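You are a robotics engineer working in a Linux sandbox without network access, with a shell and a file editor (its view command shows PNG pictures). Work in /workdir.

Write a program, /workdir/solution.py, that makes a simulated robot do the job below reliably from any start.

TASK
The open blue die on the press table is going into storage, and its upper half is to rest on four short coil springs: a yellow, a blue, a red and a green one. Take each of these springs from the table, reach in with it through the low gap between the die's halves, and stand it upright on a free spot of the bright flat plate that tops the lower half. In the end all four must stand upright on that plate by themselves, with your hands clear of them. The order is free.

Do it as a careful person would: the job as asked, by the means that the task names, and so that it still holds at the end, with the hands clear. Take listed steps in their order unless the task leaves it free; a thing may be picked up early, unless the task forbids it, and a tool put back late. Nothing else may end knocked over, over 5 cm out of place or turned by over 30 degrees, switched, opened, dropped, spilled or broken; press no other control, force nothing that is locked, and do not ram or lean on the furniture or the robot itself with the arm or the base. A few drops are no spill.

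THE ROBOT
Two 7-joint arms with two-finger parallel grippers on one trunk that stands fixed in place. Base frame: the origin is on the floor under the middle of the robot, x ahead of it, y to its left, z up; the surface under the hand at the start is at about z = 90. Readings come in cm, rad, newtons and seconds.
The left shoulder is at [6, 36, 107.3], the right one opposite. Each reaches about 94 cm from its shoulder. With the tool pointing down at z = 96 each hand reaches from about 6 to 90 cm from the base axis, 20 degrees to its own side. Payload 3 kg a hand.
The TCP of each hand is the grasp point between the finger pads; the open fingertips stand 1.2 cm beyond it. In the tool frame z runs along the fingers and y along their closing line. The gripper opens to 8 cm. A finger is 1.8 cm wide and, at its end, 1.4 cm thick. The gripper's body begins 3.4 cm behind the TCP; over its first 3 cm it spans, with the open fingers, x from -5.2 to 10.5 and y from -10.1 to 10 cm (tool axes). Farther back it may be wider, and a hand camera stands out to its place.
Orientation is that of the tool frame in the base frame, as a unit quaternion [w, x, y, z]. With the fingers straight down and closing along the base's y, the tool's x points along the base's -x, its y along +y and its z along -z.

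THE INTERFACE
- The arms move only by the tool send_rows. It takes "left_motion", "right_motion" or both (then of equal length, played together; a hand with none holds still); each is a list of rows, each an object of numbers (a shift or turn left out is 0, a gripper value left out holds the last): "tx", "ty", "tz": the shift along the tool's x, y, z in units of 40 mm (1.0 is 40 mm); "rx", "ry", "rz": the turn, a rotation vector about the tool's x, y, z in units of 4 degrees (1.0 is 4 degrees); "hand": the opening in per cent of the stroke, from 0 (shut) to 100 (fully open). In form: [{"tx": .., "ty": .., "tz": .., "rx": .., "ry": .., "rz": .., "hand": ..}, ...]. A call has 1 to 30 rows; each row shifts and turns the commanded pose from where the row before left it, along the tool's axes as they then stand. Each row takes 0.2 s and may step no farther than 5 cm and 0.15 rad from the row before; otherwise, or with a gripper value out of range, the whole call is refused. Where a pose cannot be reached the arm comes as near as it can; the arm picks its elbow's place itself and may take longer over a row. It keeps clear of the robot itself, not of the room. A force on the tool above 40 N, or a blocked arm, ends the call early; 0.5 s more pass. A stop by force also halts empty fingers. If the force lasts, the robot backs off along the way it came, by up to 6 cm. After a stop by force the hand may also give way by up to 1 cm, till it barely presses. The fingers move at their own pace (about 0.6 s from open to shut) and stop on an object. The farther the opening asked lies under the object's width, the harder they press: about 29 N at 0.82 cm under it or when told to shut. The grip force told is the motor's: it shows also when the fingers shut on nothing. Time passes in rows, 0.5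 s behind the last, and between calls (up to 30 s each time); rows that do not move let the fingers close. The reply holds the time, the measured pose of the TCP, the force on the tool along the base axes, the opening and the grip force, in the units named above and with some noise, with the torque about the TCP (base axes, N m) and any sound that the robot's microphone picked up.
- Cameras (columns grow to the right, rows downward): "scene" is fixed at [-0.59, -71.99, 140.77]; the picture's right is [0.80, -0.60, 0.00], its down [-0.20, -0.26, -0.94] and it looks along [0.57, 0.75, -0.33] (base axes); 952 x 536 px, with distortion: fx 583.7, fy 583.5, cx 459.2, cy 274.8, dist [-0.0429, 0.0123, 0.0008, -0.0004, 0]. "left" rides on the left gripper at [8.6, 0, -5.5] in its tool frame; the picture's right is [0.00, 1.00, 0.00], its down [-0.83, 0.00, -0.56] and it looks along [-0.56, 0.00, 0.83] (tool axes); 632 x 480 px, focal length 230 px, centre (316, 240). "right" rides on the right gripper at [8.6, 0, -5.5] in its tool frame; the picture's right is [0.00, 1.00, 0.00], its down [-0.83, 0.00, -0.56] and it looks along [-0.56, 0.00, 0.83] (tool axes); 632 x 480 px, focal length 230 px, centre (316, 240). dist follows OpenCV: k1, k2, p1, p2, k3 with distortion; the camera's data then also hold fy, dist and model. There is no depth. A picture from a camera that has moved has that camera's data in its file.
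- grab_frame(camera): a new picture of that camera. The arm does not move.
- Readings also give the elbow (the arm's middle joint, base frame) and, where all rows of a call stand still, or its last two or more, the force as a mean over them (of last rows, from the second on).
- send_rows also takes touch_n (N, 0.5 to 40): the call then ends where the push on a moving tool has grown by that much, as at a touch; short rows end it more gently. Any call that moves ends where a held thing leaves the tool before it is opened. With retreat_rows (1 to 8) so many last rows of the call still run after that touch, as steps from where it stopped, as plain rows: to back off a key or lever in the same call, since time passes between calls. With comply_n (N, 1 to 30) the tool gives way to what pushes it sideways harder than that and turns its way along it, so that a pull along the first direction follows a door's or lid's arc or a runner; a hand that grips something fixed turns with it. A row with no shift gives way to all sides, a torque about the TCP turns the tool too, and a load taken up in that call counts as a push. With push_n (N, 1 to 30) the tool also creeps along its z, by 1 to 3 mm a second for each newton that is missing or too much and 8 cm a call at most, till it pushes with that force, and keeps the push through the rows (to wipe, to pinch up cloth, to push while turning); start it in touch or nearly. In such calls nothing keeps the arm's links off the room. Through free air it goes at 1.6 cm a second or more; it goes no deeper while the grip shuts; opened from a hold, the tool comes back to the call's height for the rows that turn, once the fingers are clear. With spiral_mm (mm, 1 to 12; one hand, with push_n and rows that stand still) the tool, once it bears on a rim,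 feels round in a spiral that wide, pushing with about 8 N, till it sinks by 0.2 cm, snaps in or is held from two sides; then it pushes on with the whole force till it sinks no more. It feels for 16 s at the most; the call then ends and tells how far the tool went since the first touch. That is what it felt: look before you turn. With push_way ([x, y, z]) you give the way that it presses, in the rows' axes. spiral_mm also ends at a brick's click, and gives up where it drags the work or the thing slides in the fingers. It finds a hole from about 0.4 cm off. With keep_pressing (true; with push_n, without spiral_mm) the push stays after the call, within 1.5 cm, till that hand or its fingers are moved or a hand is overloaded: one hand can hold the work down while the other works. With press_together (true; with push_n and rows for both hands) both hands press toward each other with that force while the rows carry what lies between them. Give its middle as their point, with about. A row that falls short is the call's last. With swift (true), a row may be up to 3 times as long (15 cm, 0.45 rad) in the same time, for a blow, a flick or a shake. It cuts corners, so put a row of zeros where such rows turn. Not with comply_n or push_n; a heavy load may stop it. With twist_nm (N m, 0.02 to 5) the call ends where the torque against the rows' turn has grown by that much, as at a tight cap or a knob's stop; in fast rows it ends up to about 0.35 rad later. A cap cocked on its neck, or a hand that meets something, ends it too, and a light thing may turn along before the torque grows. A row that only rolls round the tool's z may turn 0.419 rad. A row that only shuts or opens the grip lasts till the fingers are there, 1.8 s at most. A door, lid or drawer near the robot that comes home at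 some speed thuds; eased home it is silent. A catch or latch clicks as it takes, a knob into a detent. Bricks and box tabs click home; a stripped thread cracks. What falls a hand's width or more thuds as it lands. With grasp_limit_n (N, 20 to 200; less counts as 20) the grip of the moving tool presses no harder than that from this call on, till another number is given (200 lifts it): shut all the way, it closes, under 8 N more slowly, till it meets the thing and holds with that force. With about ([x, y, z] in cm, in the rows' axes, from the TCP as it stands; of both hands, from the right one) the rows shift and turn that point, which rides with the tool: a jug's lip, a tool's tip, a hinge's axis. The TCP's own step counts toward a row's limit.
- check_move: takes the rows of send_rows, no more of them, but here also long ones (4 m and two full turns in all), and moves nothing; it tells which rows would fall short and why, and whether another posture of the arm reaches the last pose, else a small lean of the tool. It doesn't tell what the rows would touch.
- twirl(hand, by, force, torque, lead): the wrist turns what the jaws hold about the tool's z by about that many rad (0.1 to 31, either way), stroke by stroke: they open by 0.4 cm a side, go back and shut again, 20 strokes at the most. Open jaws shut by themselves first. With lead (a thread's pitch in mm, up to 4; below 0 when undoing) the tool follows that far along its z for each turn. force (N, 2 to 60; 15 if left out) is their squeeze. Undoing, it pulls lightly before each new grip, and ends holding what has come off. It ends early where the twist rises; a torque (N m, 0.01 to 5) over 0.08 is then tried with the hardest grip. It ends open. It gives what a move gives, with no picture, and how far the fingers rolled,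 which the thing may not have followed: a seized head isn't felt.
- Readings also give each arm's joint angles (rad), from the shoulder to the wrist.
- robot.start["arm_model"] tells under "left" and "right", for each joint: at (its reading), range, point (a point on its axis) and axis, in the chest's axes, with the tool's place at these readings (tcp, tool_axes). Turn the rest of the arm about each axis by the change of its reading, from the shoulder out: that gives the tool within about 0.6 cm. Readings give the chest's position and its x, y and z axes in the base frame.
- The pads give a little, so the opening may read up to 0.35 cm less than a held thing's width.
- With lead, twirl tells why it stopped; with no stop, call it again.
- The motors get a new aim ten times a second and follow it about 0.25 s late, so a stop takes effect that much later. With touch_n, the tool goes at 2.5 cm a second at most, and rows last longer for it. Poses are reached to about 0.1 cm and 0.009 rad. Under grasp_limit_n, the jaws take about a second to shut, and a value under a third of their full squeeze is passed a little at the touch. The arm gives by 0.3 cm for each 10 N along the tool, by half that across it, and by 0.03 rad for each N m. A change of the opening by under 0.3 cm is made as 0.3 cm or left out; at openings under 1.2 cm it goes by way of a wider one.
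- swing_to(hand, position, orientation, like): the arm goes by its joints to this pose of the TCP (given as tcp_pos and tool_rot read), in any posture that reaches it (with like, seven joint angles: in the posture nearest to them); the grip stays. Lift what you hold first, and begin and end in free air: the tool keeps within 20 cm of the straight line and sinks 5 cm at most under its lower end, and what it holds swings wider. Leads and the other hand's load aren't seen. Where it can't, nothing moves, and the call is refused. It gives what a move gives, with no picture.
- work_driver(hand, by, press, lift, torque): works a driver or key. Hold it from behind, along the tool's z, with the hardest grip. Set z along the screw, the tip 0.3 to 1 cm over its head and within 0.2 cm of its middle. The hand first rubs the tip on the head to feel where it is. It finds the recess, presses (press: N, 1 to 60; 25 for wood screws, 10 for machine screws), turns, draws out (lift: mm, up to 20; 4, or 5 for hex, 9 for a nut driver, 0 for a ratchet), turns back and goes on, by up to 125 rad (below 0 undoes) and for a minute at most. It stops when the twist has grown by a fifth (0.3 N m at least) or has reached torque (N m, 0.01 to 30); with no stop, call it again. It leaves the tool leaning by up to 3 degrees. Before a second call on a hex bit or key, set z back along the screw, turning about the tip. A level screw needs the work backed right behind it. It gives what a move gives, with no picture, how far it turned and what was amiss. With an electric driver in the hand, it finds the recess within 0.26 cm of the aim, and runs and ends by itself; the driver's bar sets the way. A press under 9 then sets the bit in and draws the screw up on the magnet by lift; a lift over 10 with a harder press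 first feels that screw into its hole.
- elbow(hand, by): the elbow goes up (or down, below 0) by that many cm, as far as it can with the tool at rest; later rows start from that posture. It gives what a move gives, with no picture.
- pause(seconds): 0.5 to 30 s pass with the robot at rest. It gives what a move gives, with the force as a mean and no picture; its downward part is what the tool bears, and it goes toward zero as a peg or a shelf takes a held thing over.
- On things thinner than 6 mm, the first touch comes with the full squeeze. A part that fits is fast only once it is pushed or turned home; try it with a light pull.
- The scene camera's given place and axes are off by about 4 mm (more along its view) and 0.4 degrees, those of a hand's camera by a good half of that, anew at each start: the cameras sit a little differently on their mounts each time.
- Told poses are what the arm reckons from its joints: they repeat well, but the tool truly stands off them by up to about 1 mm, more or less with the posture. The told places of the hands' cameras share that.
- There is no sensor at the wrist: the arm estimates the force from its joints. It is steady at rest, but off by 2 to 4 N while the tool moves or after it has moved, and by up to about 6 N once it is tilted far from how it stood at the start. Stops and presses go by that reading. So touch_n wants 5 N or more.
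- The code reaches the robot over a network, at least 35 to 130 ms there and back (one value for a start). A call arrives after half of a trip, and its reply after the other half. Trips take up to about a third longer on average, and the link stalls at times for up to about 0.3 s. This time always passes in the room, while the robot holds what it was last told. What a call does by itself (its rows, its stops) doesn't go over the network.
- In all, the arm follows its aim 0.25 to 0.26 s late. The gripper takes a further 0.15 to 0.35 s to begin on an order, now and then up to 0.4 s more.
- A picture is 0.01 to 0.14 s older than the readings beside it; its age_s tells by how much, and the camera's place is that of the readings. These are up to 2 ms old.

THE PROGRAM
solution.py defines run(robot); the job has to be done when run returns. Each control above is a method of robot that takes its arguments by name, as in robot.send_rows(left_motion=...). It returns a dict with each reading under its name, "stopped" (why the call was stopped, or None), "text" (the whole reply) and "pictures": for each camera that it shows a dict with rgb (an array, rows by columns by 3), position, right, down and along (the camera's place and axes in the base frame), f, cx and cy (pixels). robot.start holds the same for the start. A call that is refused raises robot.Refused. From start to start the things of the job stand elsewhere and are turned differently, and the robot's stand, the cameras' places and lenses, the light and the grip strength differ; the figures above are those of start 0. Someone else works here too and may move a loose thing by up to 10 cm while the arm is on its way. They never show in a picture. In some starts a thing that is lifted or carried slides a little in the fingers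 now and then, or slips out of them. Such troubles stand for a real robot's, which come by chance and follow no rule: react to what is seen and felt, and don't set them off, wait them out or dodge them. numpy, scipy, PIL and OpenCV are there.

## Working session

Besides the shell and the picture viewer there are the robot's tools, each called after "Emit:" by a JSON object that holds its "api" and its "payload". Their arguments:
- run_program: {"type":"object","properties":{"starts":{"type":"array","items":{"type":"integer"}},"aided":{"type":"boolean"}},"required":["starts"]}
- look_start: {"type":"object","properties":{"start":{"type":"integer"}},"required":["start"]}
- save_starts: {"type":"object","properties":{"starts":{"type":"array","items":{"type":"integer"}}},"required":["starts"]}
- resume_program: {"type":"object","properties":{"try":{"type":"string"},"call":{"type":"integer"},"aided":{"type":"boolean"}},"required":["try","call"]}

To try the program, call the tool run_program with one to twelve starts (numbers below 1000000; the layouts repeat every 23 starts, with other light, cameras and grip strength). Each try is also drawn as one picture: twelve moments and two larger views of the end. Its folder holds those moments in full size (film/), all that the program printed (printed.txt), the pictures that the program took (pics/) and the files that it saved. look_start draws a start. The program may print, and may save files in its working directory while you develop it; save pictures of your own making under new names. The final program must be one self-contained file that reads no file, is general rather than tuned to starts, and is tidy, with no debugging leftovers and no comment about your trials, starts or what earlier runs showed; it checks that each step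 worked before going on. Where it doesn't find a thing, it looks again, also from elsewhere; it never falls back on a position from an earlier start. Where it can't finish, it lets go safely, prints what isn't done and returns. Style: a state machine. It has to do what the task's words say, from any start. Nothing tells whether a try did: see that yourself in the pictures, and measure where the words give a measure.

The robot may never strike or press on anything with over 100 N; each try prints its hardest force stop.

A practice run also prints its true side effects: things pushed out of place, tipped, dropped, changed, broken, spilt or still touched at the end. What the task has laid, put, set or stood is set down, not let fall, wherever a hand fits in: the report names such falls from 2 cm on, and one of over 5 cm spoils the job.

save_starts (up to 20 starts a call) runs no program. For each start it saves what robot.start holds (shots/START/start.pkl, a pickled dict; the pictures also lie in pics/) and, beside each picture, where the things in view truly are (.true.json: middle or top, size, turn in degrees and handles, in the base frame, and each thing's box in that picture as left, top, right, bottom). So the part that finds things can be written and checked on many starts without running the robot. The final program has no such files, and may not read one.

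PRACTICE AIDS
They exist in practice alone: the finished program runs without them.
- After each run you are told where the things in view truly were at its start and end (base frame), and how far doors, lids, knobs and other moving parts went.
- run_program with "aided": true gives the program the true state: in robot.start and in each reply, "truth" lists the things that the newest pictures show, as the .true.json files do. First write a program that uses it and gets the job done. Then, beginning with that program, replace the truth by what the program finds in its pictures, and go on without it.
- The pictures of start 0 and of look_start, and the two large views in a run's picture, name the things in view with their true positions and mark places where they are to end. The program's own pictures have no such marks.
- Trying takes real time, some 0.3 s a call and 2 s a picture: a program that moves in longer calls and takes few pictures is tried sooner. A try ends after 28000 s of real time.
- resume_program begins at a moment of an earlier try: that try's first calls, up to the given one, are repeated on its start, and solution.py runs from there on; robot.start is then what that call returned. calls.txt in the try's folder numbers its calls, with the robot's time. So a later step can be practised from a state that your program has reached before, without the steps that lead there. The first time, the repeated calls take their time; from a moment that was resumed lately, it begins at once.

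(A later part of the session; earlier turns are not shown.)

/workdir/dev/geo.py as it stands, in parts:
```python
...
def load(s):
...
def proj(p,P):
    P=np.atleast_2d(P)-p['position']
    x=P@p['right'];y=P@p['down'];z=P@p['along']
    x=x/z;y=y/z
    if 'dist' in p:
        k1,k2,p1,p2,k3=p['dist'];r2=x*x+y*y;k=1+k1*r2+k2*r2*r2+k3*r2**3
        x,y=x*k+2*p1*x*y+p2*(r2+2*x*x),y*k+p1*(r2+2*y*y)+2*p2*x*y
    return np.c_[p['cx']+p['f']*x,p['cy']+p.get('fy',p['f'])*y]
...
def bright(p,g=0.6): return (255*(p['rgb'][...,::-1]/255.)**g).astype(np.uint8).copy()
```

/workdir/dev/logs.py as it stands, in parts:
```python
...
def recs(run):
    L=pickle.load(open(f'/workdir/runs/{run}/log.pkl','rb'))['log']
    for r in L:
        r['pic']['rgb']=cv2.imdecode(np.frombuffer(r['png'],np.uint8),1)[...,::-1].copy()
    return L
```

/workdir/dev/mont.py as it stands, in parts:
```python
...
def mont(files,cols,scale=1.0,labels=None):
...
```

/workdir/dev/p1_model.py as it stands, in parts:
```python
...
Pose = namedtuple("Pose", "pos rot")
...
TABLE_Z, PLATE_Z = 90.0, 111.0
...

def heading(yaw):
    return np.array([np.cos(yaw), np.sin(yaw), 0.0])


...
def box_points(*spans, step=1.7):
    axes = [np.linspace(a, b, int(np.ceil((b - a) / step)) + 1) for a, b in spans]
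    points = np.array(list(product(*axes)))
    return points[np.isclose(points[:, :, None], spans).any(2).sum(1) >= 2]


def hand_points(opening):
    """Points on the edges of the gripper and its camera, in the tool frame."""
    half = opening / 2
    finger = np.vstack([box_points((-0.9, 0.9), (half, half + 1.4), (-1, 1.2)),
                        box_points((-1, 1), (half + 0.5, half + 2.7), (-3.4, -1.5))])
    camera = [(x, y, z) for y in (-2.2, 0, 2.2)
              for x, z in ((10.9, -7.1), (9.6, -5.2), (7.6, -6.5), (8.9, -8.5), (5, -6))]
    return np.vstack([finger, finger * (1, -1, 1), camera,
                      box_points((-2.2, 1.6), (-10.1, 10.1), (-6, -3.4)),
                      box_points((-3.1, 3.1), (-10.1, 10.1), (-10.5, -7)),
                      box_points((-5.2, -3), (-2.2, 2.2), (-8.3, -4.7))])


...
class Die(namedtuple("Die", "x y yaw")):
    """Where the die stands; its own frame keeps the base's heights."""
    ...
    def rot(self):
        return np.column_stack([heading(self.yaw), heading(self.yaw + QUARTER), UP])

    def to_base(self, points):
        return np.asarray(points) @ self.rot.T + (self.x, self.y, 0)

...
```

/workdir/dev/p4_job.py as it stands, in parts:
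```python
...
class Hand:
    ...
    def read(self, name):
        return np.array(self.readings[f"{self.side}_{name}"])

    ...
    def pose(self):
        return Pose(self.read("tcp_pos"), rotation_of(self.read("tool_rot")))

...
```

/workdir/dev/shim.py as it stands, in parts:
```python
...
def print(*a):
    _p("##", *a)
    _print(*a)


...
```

```bash
cd /workdir; cat > /tmp/c1.py <<'E'
import sys;sys.path.insert(0,'dev')
import cv2,numpy as np,geo
np.set_printoptions(precision=2,suppress=True,linewidth=220)
def uv(rgb):
    l=np.log(cv2.GaussianBlur(rgb.astype(np.float32),(0,0),0.8)+8);return np.dstack([l[...,1]-l[...,0],l[...,2]-l[...,1]])
def samp(p,U,P):
    q=np.round(geo.proj(p,P)).astype(int);ok=(q[:,0]>=0)&(q[:,0]<632)&(q[:,1]>=0)&(q[:,1]<310)
    return U[q[ok,1],q[ok,0]]
rng=np.random.default_rng(0)
W=np.full((900,900,3),255,np.uint8);W2=W.copy()
def plot(a,col,ref):
    for im,b in ((W,a),(W2,a-ref)):
        for x in b: cv2.circle(im,(int(450+x[0]*280),int(450-x[1]*280)),1,col,-1)
for s in range(40):
    d,die,spr=geo.load(s)
    for c in ('left','right'):
        p=d['pictures'][c];U=uv(p['rgb']);ref=np.median(U[:310].reshape(-1,2),0)
        T=samp(p,U,np.c_[die[0]+rng.uniform(-52,-45,150),rng.uniform(-45,45,150),np.full(150,90)])
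        H=samp(p,U,np.c_[die[0]+rng.uniform(-22,-18.5,40),die[1]+rng.uniform(7.5,13,40)*rng.choice([-1,1],40),np.full(40,110.7)])
        plot(T,(120,120,120),ref);plot(H,(200,200,0),ref)
        a=rng.uniform(0,6.28,20)
        for k,col in zip(spr,((0,0,0),)*4):
            plot(samp(p,U,k+np.c_[1.6*np.cos(a),1.6*np.sin(a),np.full(20,3.0)]),(0,0,200),ref)
        if s<12: print(s,c,ref,'table',np.median(T,0),'heel',np.median(H,0),np.median(H,0)-ref)
for im in (W,W2):
    for k in np.arange(-1.5,1.6,0.25):
        cv2.line(im,(int(450+k*280),0),(int(450+k*280),900),(0,0,0) if k==0 else (220,220,220));cv2.line(im,(0,int(450+k*280)),(900,int(450+k*280)),(0,0,0) if k==0 else (220,220,220))
cv2.imwrite('dev/a.png',np.hstack([W,W2]))
E
python3 /tmp/c1.py
```

```text
0 left [0.15 0.13] table [0.16 0.13] heel [0.41 0.16] [0.26 0.03]
0 right [0.16 0.11] table [0.18 0.12] heel [0.38 0.16] [0.22 0.04]
1 left [0.18 0.14] table [0.17 0.14] heel [0.44 0.16] [0.26 0.02]
1 right [0.19 0.14] table [0.2  0.14] heel [0.38 0.15] [0.2  0.02]
2 left [0.18 0.15] table [0.18 0.15] heel [0.46 0.18] [0.28 0.03]
2 right [0.16 0.13] table [0.2  0.13] heel [0.4  0.18] [0.23 0.05]
3 left [0.12 0.13] table [0.12 0.13] heel [0.34 0.15] [0.23 0.02]
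3 right [0.15 0.1 ] table [0.17 0.1 ] heel [0.42 0.12] [0.27 0.02]
4 left [0.14 0.11] table [0.15 0.12] heel [0.37 0.14] [0.22 0.03]
4 right [0.13 0.11] table [0.14 0.12] heel [0.39 0.13] [0.26 0.02]
5 left [0.15 0.12] table [0.15 0.13] heel [0.33 0.15] [0.18 0.02]
5 right [0.16 0.12] table [0.18 0.13] heel [0.37 0.16] [0.21 0.05]
6 left [0.16 0.08] table [0.16 0.09] heel [0.4  0.11] [0.23 0.03]
6 right [0.18 0.12] table [0.19 0.13] heel [0.4  0.15] [0.22 0.04]
7 left [0.19 0.17] table [0.19 0.18] heel [0.46 0.19] [0.27 0.02]
7 right [0.18 0.16] table [0.2  0.16] heel [0.39 0.17] [0.21 0.01]
8 left [0.17 0.09] table [0.17 0.08] heel [0.43 0.11] [0.27 0.03]
8 right [0.16 0.12] table [0.18 0.13] heel [0.43 0.15] [0.27 0.03]
9 left [0.12 0.09] table [0.14 0.11] heel [0.33 0.13] [0.22 0.04]
9 right [0.15 0.14] table [0.17 0.14] heel [0.39 0.15] [0.24 0.02]
10 left [0.13 0.13] table [0.14 0.13] heel [0.4  0.15] [0.27 0.02]
10 right [0.12 0.09] table [0.13 0.1 ] heel [0.31 0.13] [0.19 0.04]
11 left [0.04 0.06] table [0.05 0.06] heel [0.31 0.08] [0.26 0.03]
11 right [0.14 0.12] table [0.15 0.12] heel [0.39 0.14] [0.25 0.03]
```

View /workdir/dev/a.png

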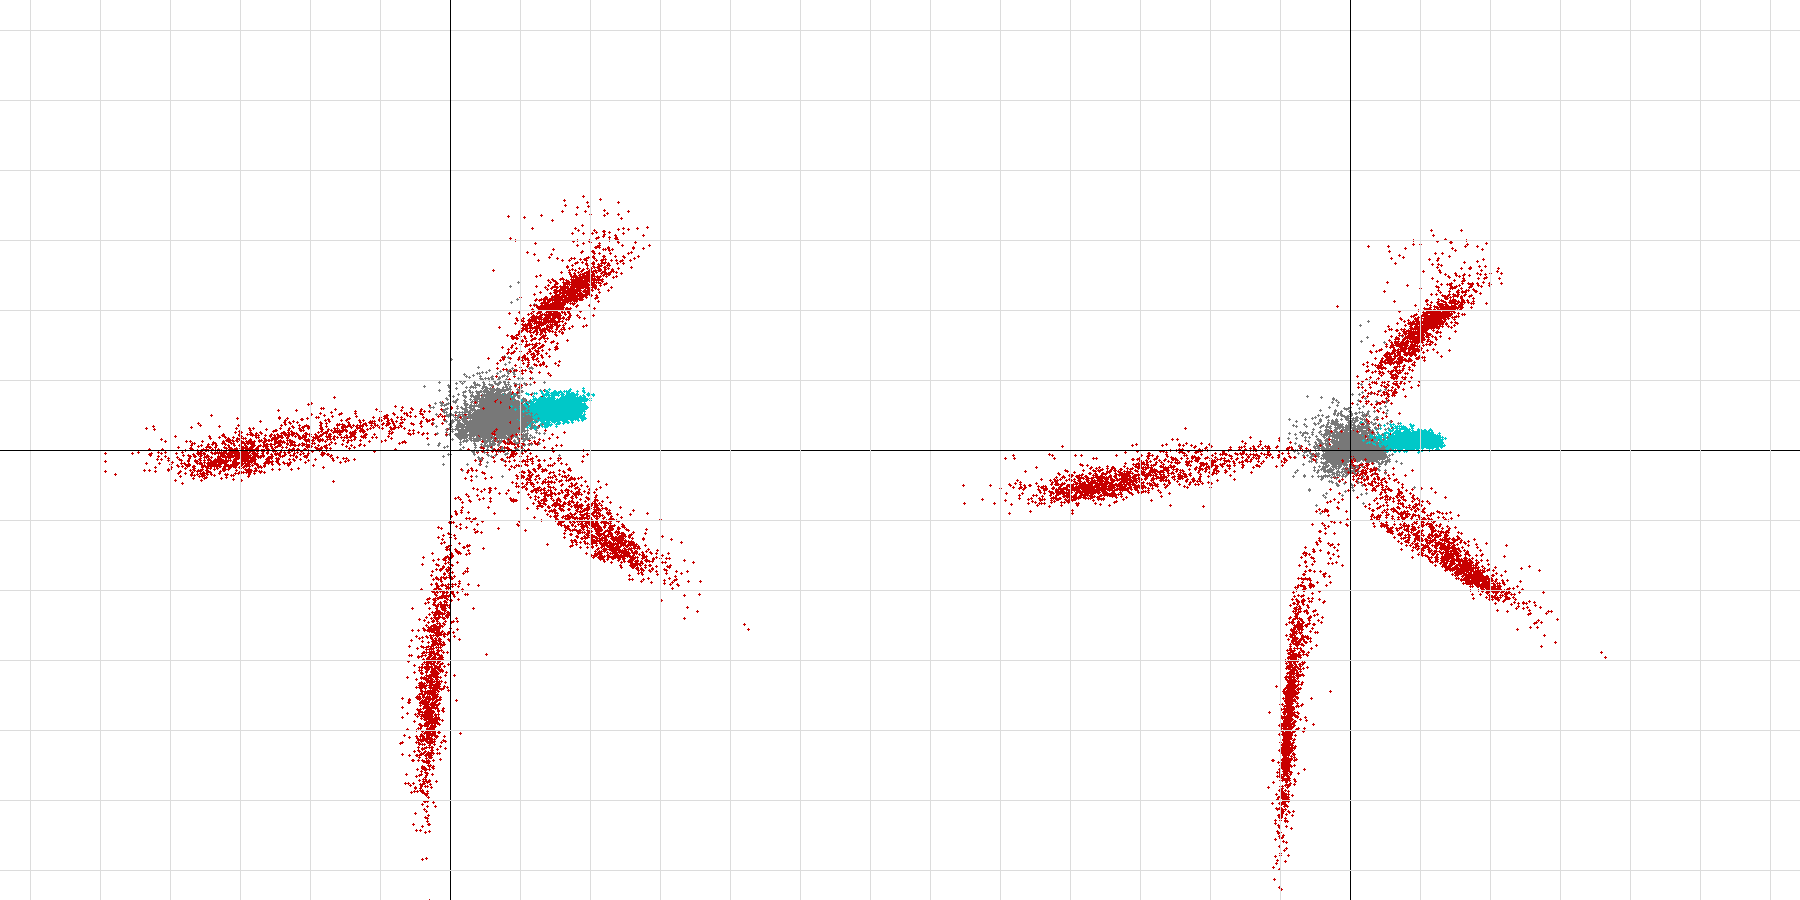

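```bash
cd /workdir; cat > /tmp/die1.py <<'E'
import sys;sys.path.insert(0,'dev')
import cv2,numpy as np,geo,mont,logs
from itertools import product
np.set_printoptions(precision=2,suppress=True,linewidth=220)
def teal(p):
    l=np.log(cv2.GaussianBlur(p['rgb'].astype(np.float32),(0,0),0.8)+8);u=l[...,1]-l[...,0];v=l[...,2]-l[...,1]
    t=(u-np.median(u))+1j*(v-np.median(v));t=t*np.exp(-1j*np.radians(7))
    m=(t.real>0.11)&(abs(t.imag)<0.45*t.real)
    w=(2*m-1).astype(np.float32);w[305:]=0
    return w
data=[]
for s in range(0,40,3):
    d,die,spr=geo.load(s)
    for c in ('left','right'): data.append((d['pictures'][c],die,teal(d['pictures'][c])))
for run in ('006_start5','006_start6','006_start7','006_start9','006_start10'):
    L=logs.recs(run);die=geo.load(int(run[9:]))[1]
    for r in (L[0],L[-1]): data.append((r['pic'],die,teal(r['pic'])))
P=dict(px=-22,pc=0,py=16,pw=1.5,pz=92,sx=22.6,sy=26.5,s0=100,s1=105.2,bx=17.2,by=18.2,h0=-22.8,h1=-17.6,hy0=6.7,hy1=13.8,hz=110.7,ux=-19.5,uy=20.6,ur=2.7)
def solids(P):
    g=type('G',(),P)
    return [(g.px,20,y-g.pw,y+g.pw,g.pz,g.s0,1) for y in (-g.py,g.pc,g.py)]+[(-g.sx,g.sx,-g.sy,g.sy,g.s0,g.s1,1),(-g.bx,g.bx,-g.by,g.by,g.s1,111,0),
      (g.ux-g.ur,g.ux+g.ur,g.uy-g.ur,g.uy+g.ur,g.s1,110.8,0),(g.ux-g.ur,g.ux+g.ur,-g.uy-g.ur,-g.uy+g.ur,g.s1,110.8,0),(g.h0,g.h1,g.hy0,g.hy1,g.s1,g.hz,1),(g.h0,g.h1,-g.hy1,-g.hy0,g.s1,g.hz,1)]
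def render(p,die,S):
    m=np.zeros((480,632),np.uint8)
    for b in S:
        c=np.array(list(product(b[0:2],b[2:4],b[4:6])))+(die[0],die[1],0)
        cv2.fillConvexPoly(m,cv2.convexHull(np.round(geo.proj(p,c)*16).astype(np.int32)),b[6],shift=4)
    return m
def score(P):
    S=solids(P);return sum(cv2.sumElems(cv2.bitwise_and(w,w,mask=render(p,d,S)))[0] for p,d,w in data)
b=score(P)
for step in (2,1,1,.5,.5,.2,.2,.1):
    for k in P:
        for sg in (1,-1):
            while True:
                Q=dict(P);Q[k]+=sg*step;s=score(Q)
                if s>b: P,b=Q,s
                else: break
print({k:round(v,1) for k,v in P.items()},b)
ims=[]
for p,d,w in [data[i] for i in (0,3,6,28,29,33)]:
    im=geo.bright(p,0.7);im[w>0]=(im[w>0]*0.5+(0,127,0)).astype(np.uint8)
    cv2.drawContours(im,cv2.findContours(render(p,d,solids(P)),cv2.RETR_LIST,cv2.CHAIN_APPROX_NONE)[0],-1,(0,0,255),1);ims.append(im[:400])
cv2.imwrite('dev/a.png',mont.mont(ims,3,1))
E
time python3 /tmp/die1.py
```

```text
{'px': -23, 'pc': 1.6, 'py': 16.0, 'pw': 2.0, 'pz': 92.7, 'sx': 23.6, 'sy': 25.8, 's0': 102.5, 's1': 106.2, 'bx': 14.3, 'by': 19.1, 'h0': -21.1, 'h1': -17.7, 'hy0': 5.1, 'hy1': 14.3, 'hz': 110.7, 'ux': -19.9, 'uy': 21.0, 'ur': 1.7} 554954.0
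real	0m46.896s
user	0m46.571s
sys	0m0.280s
```

View /workdir/dev/a.png

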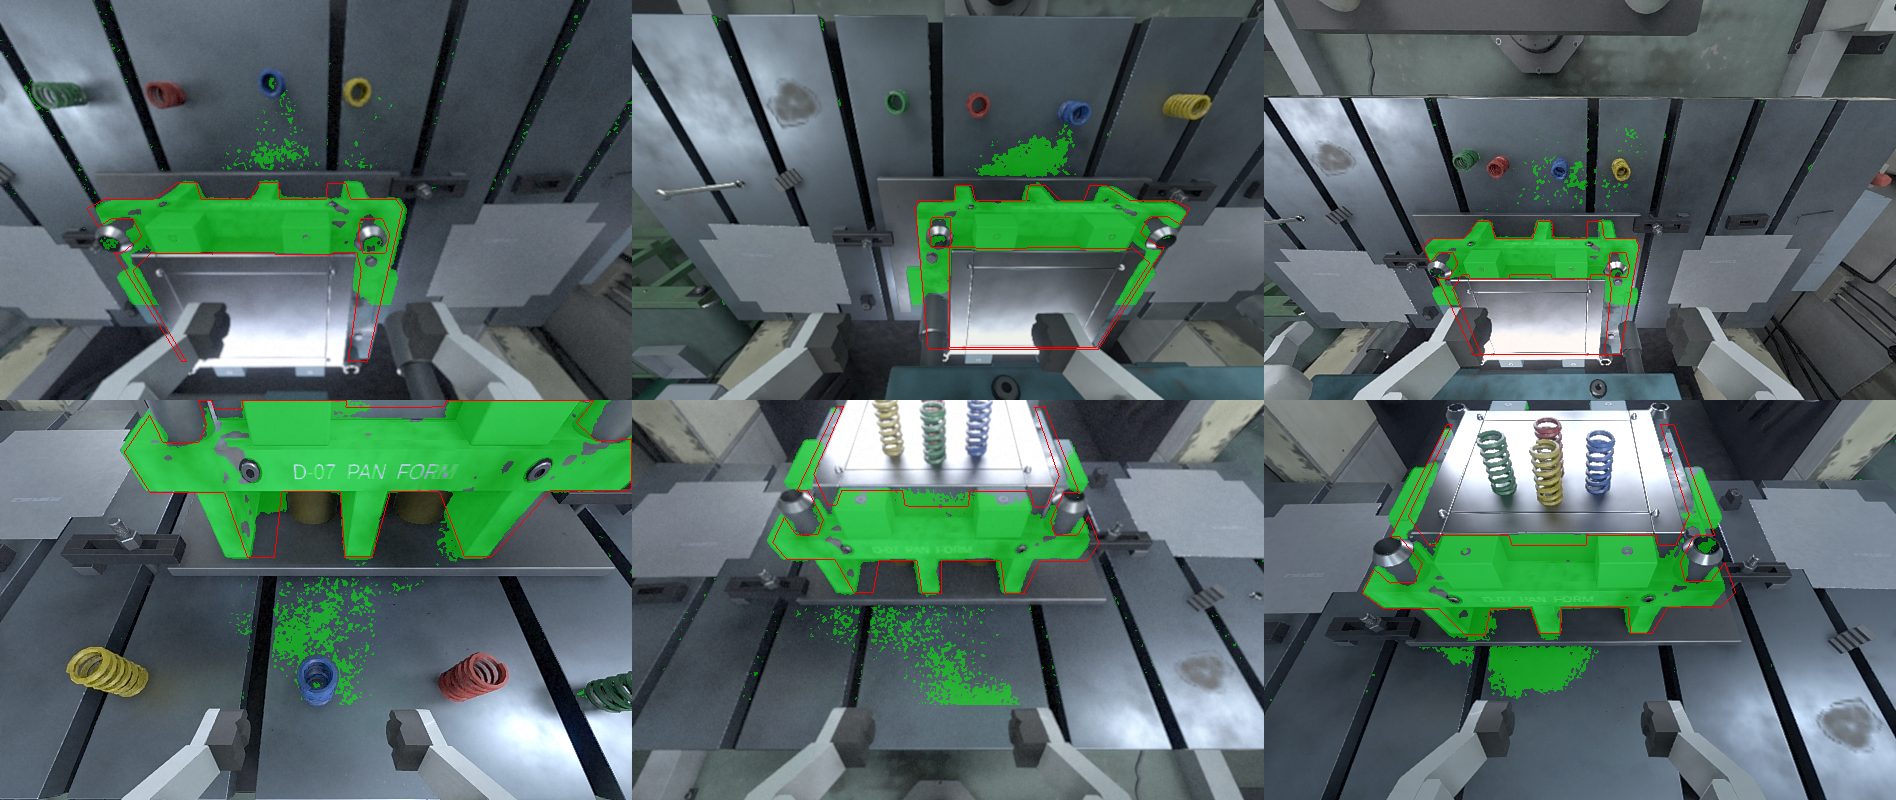

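```bash
cd /workdir; cat > dev/p3_vision.py <<'E'


# ---------------------------------------------------------------- seeing

# Each paint as its hue (degrees) and least strength in the plane of log(G/R), log(B/G).
PAINTS = {"die": (7, 0.14), "blue": (57, 0.22), "red": (188, 0.3), "yellow": (257, 0.3), "green": (316, 0.22)}
# The lower half as a camera in front of it sees it, hindmost first: box, painted or bare.
DIE_LOOKS = (((-22.6, 20, -17.3, -13.8, 92, 101.5), 1), ((-22.6, 20, -0.1, 3.4, 92, 101.5), 1),
             ((-22.6, 20, 17.1, 20.6, 92, 101.5), 1), ((-23, 23, -26.3, 26.3, 101.5, 105.5), 1),
             ((-17.2, 17.2, -18.2, 18.2, 105.5, PLATE_Z), 0),
             ((-21.8, -17.2, 18.3, 22.9, 105.5, PLATE_Z), 0), ((-21.8, -17.2, -22.9, -18.3, 105.5, PLATE_Z), 0),
             ((-22.4, -17.6, -13.8, 13.8, 105.5, 110.5), 1))
FINGER_ROW, PALM_ROW = 305, 405   # of a hand's picture, where the gripper begins to show
SIDES = heading(np.linspace(0, 2 * np.pi, 24, endpoint=False))[:, :2]


class View:
    """A picture from a hand's camera, with the hand's state at that time."""

    def __init__(self, picture, pose, width):
        self.pose, self.width = pose, width
        self.origin = np.array(picture["position"])
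        self.axes = np.column_stack([picture["right"], picture["down"], picture["along"]])
        self.focal, self.centre = picture["f"], np.array([picture["cx"], picture["cy"]])
        self.rgb = cv2.GaussianBlur(picture["rgb"].astype(np.float32), (0, 0), 0.8)
        steps = np.diff(np.log(self.rgb + 8), axis=2)
        steps -= np.median(steps[::4, ::4], axis=(0, 1))
        self.tint = steps[..., 0] + 1j * steps[..., 1]

    def project(self, points):
        local = (points - self.origin) @ self.axes
        return self.centre + self.focal * local[:, :2] / np.maximum(local[:, 2:], 0.5)

    def ray(self, pixel):
        return self.axes @ np.r_[(pixel - self.centre) / self.focal, 1]

    def fill(self, mask, points, value):
        corners = cv2.convexHull(np.round(16 * self.project(points)).astype(np.int32))
        cv2.fillConvexPoly(mask, corners, value, shift=4)

    def paint(self, name):
        """How strongly each pixel shows a paint, in units of the least strength that counts."""
        hue, least = PAINTS[name]
        turned = self.tint * np.exp(-1j * np.radians(hue))
        return np.where(np.abs(turned.imag) < 0.45 * turned.real, turned.real / least, 0)

    def screened(self):
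        """Pixels where a thing may go on unseen: at the picture's edge or behind the gripper."""
        mask = np.ones(self.tint.shape, np.uint8)
        mask[1:PALM_ROW, 1:-1] = 0
        for side in (1, -1):
            self.fill(mask, finger_points(self.width) * (1, side, 1) @ self.pose.rot.T + self.pose.pos, 1)
        return cv2.dilate(mask, np.ones((9, 9), np.uint8)) > 0


def find_die(views):
    """Fits the lower half's painted parts to the pictures; None if they do not show it."""
    votes = [np.where(view.paint("die")[:FINGER_ROW] > 1, 1.0, -1.0) for view in views]

    def agreement(place):
        total = count = 0
        for view, vote in zip(views, votes):
            mask = np.zeros(vote.shape, np.uint8)
            for box, painted in DIE_LOOKS:
                view.fill(mask, Die(*place).to_base(list(product(box[:2], box[2:4], box[4:]))), painted)
            total, count = total + vote[mask > 0].sum(), count + mask.sum()
        return total, count

    place = np.array(max(product(range(60, 110, 3), range(-24, 31, 3), [0.0]), key=agreement))
    moves = np.array(list(product((0, -1, 1), repeat=3))) * (1, 1, 0.04)
    for step in (2, 2, 1, 1, 1, 0.5, 0.5, 0.25, 0.25, 0.12, 0.12):
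        place = max(place + step * moves, key=agreement)
    total, count = agreement(place)
    return Die(*place) if total > max(0.5 * count, 3000) else None
E
python3 - <<'E'
s=open('/workdir/dev/p1_model.py').read()
s=s.replace('''def heading(yaw):
    return np.array([np.cos(yaw), np.sin(yaw), 0.0])''','''def heading(yaw):
    return np.stack([np.cos(yaw), np.sin(yaw), np.zeros_like(yaw)], -1)''')
s=s.replace('''def hand_points(opening):
    """Points on the edges of the gripper and its camera, in the tool frame."""
    half = opening / 2
    finger = np.vstack([box_points((-0.9, 0.9), (half, half + 1.4), (-1, 1.2)),
                        box_points((-1, 1), (half + 0.5, half + 2.7), (-3.4, -1.5))])
''','''def finger_points(opening):
    half = opening / 2
    return np.vstack([box_points((-0.9, 0.9), (half, half + 1.4), (-1, 1.2)),
                      box_points((-1, 1), (half + 0.5, half + 2.7), (-3.4, -1.5))])


def hand_points(opening):
    """Points on the edges of the gripper and its camera, in the tool frame."""
    finger = finger_points(opening)
''')
open('/workdir/dev/p1_model.py','w').write(s)
E
cat > dev/lib.py <<'E'
import sys,time,glob,pickle;sys.path.insert(0,'/workdir/dev')
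exec(''.join(open('/workdir/dev/'+f).read() for f in ('p1_model.py','p2_plan.py','p3_vision.py')))
import geo,logs,mont
np.set_printoptions(precision=2,suppress=True,linewidth=220)
def rot_of(q): return Rotation.from_quat(np.roll(q,-1)).as_matrix()
def start_views(d): return [View(d['pictures'][c],Pose(np.array(d[c+'_tcp_pos']),rot_of(d[c+'_tool_rot'])),d[c+'_gripper_width']) for c in ('right','left')]
def rec_view(r): return View(r['pic'],Pose(r['pos'],r['rot']),r['width'])
E
cat > /tmp/die2.py <<'E'
exec(open('/workdir/dev/lib.py').read())
E=[]
for s in range(40):
    d,die,spr=geo.load(s);V=start_views(d);t=time.time()
    f=find_die(V);e=[f.x-die[0],f.y-die[1],np.degrees(f.yaw)] if f else [99]*3;E.append(e)
    print(s,np.array(e),'%.1fs'%(time.time()-t),V[0].pose.pos,V[1].pose.pos)
E=np.array(E);print(E.mean(0),E.std(0),abs(E).max(0))
E
python3 /tmp/die2.py
```

```text
0 [-0.37  0.25  0.  ] 0.5s [ 38.55 -13.91 141.42] [ 51.19  14.7  134.66]
1 [0.12 0.5  0.57] 0.5s [ 43.04 -22.43 134.62] [ 44.48  19.47 136.11]
2 [0.12 0.75 0.85] 0.5s [ 32.25  -9.56 142.92] [ 43.    22.45 138.8 ]
3 [ 0.13 -0.12  0.02] 0.5s [ 43.58 -21.38 139.94] [ 39.61  10.77 138.44]
4 [-0.12  0.12  0.55] 0.5s [ 44.1  -20.18 135.41] [ 32.89   6.79 142.5 ]
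5 [0.   0.38 0.3 ] 0.5s [ 36.92 -18.   143.33] [ 45.76  16.26 134.82]
6 [0.   0.25 0.85] 0.5s [ 38.43 -14.33 142.57] [ 42.96  22.62 138.58]
7 [-0.24  0.38  0.85] 0.5s [ 40.27  -7.68 134.87] [ 42.81  22.82 140.74]
8 [0. 0. 0.] 0.5s [ 43.7  -21.01 137.23] [ 42.81  22.86 138.88]
9 [ 0.12 -0.26 -0.02] 0.5s [ 47.03 -12.07 137.54] [ 35.88  19.89 145.1 ]
10 [-0.13  0.37  0.57] 0.5s [ 40.34  -7.68 137.68] [ 48.75  25.   140.41]
11 [-0.25  0.    0.  ] 0.5s [ 46.8  -12.71 137.02] [ 48.19  24.93 137.29]
12 [0.12 0.5  0.85] 0.5s [ 42.73 -22.99 141.71] [ 37.79  16.02 144.02]
13 [0. 0. 0.] 0.5s [ 47.74  -8.89 135.02] [ 43.79  20.88 134.86]
14 [-0.12  0.63  0.87] 0.5s [ 45.   -18.09 139.13] [ 31.88  10.37 144.36]
15 [0.   0.13 0.3 ] 0.5s [ 39.28 -11.91 142.82] [ 39.66  27.96 134.41]
16 [0.   0.38 0.3 ] 0.5s [ 44.88 -31.41 139.32] [ 31.9   10.45 144.44]
17 [0.13 0.   0.28] 0.5s [ 43.45 -21.68 142.98] [ 39.84   9.83 139.21]
18 [-0.13  0.    0.28] 0.5s [ 42.98 -22.52 140.17] [ 43.24  21.86 142.16]
19 [-0.25  0.13  0.  ] 0.5s [ 39.41 -11.47 139.94] [ 41.18  25.65 139.28]
20 [0.   0.38 0.57] 0.5s [ 31.65 -11.3  144.36] [ 41.8   24.7  144.11]
21 [-0.12  0.12  0.  ] 0.5s [ 40.89  -3.55 138.15] [ 55.37  41.48 135.76]
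22 [0.   0.12 0.3 ] 0.5s [ 40.94  -3.12 138.22] [ 42.43  35.09 143.27]
23 [-0.25  0.38  0.3 ] 0.5s [ 42.85 -22.74 142.68] [ 44.78  18.8  141.39]
24 [0.25 0.   0.  ] 0.5s [ 42.01 -24.22 134.82] [ 39.14  12.35 140.78]
25 [-0.25  0.13  0.3 ] 0.5s [ 38.69 -13.79 141.4 ] [ 45.24  17.51 139.83]
26 [0.   0.25 0.57] 0.5s [ 42.83 -22.83 137.82] [ 45.33  17.23 137.43]
27 [-0.25  0.75  0.87] 0.5s [ 39.77 -27.76 142.58] [ 32.13   9.82 143.53]
28 [0.   0.37 0.28] 0.5s [ 50.01 -28.21 134.85] [ 43.87  20.67 142.59]
29 [-0.25  0.13  0.02] 0.5s [ 45.57 -16.66 138.66] [ 44.11  20.16 141.29]
30 [-0.13  0.25  0.28] 0.5s [ 46.32 -14.46 134.84] [ 40.88  26.14 141.16]
31 [0.13 0.5  0.57] 0.5s [ 44.87 -18.41 139.53] [ 44.18  20.06 138.95]
32 [0.12 0.25 0.3 ] 0.5s [ 39.28 -12.01 140.8 ] [ 48.85  36.   134.7 ]
33 [-0.12  0.01  0.3 ] 0.5s [ 31.48 -11.76 144.47] [ 42.05  24.17 143.45]
34 [0.12 0.13 0.02] 0.5s [ 37.7  -16.25 143.93] [ 42.03  24.25 134.94]
35 [0.   0.25 0.57] 0.5s [ 48.04 -24.8  135.69] [ 39.2   12.08 142.42]
36 [-0.25  0.13  0.3 ] 0.5s [ 46.18 -14.82 138.38] [ 42.54  23.31 136.58]
37 [-0.5   0.5   0.57] 0.5s [ 46.26 -26.12 134.71] [ 43.37  21.74 136.7 ]
38 [-0.25  0.25  0.57] 0.5s [ 33.14  -5.59 142.98] [ 38.55  29.45 143.51]
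39 [-0.12  1.01  0.57] 0.5s [ 47.4  -36.29 138.43] [ 31.94  10.34 144.35]
[-0.07  0.26  0.37] [0.16 0.25 0.29] [0.5  1.01 0.87]
```

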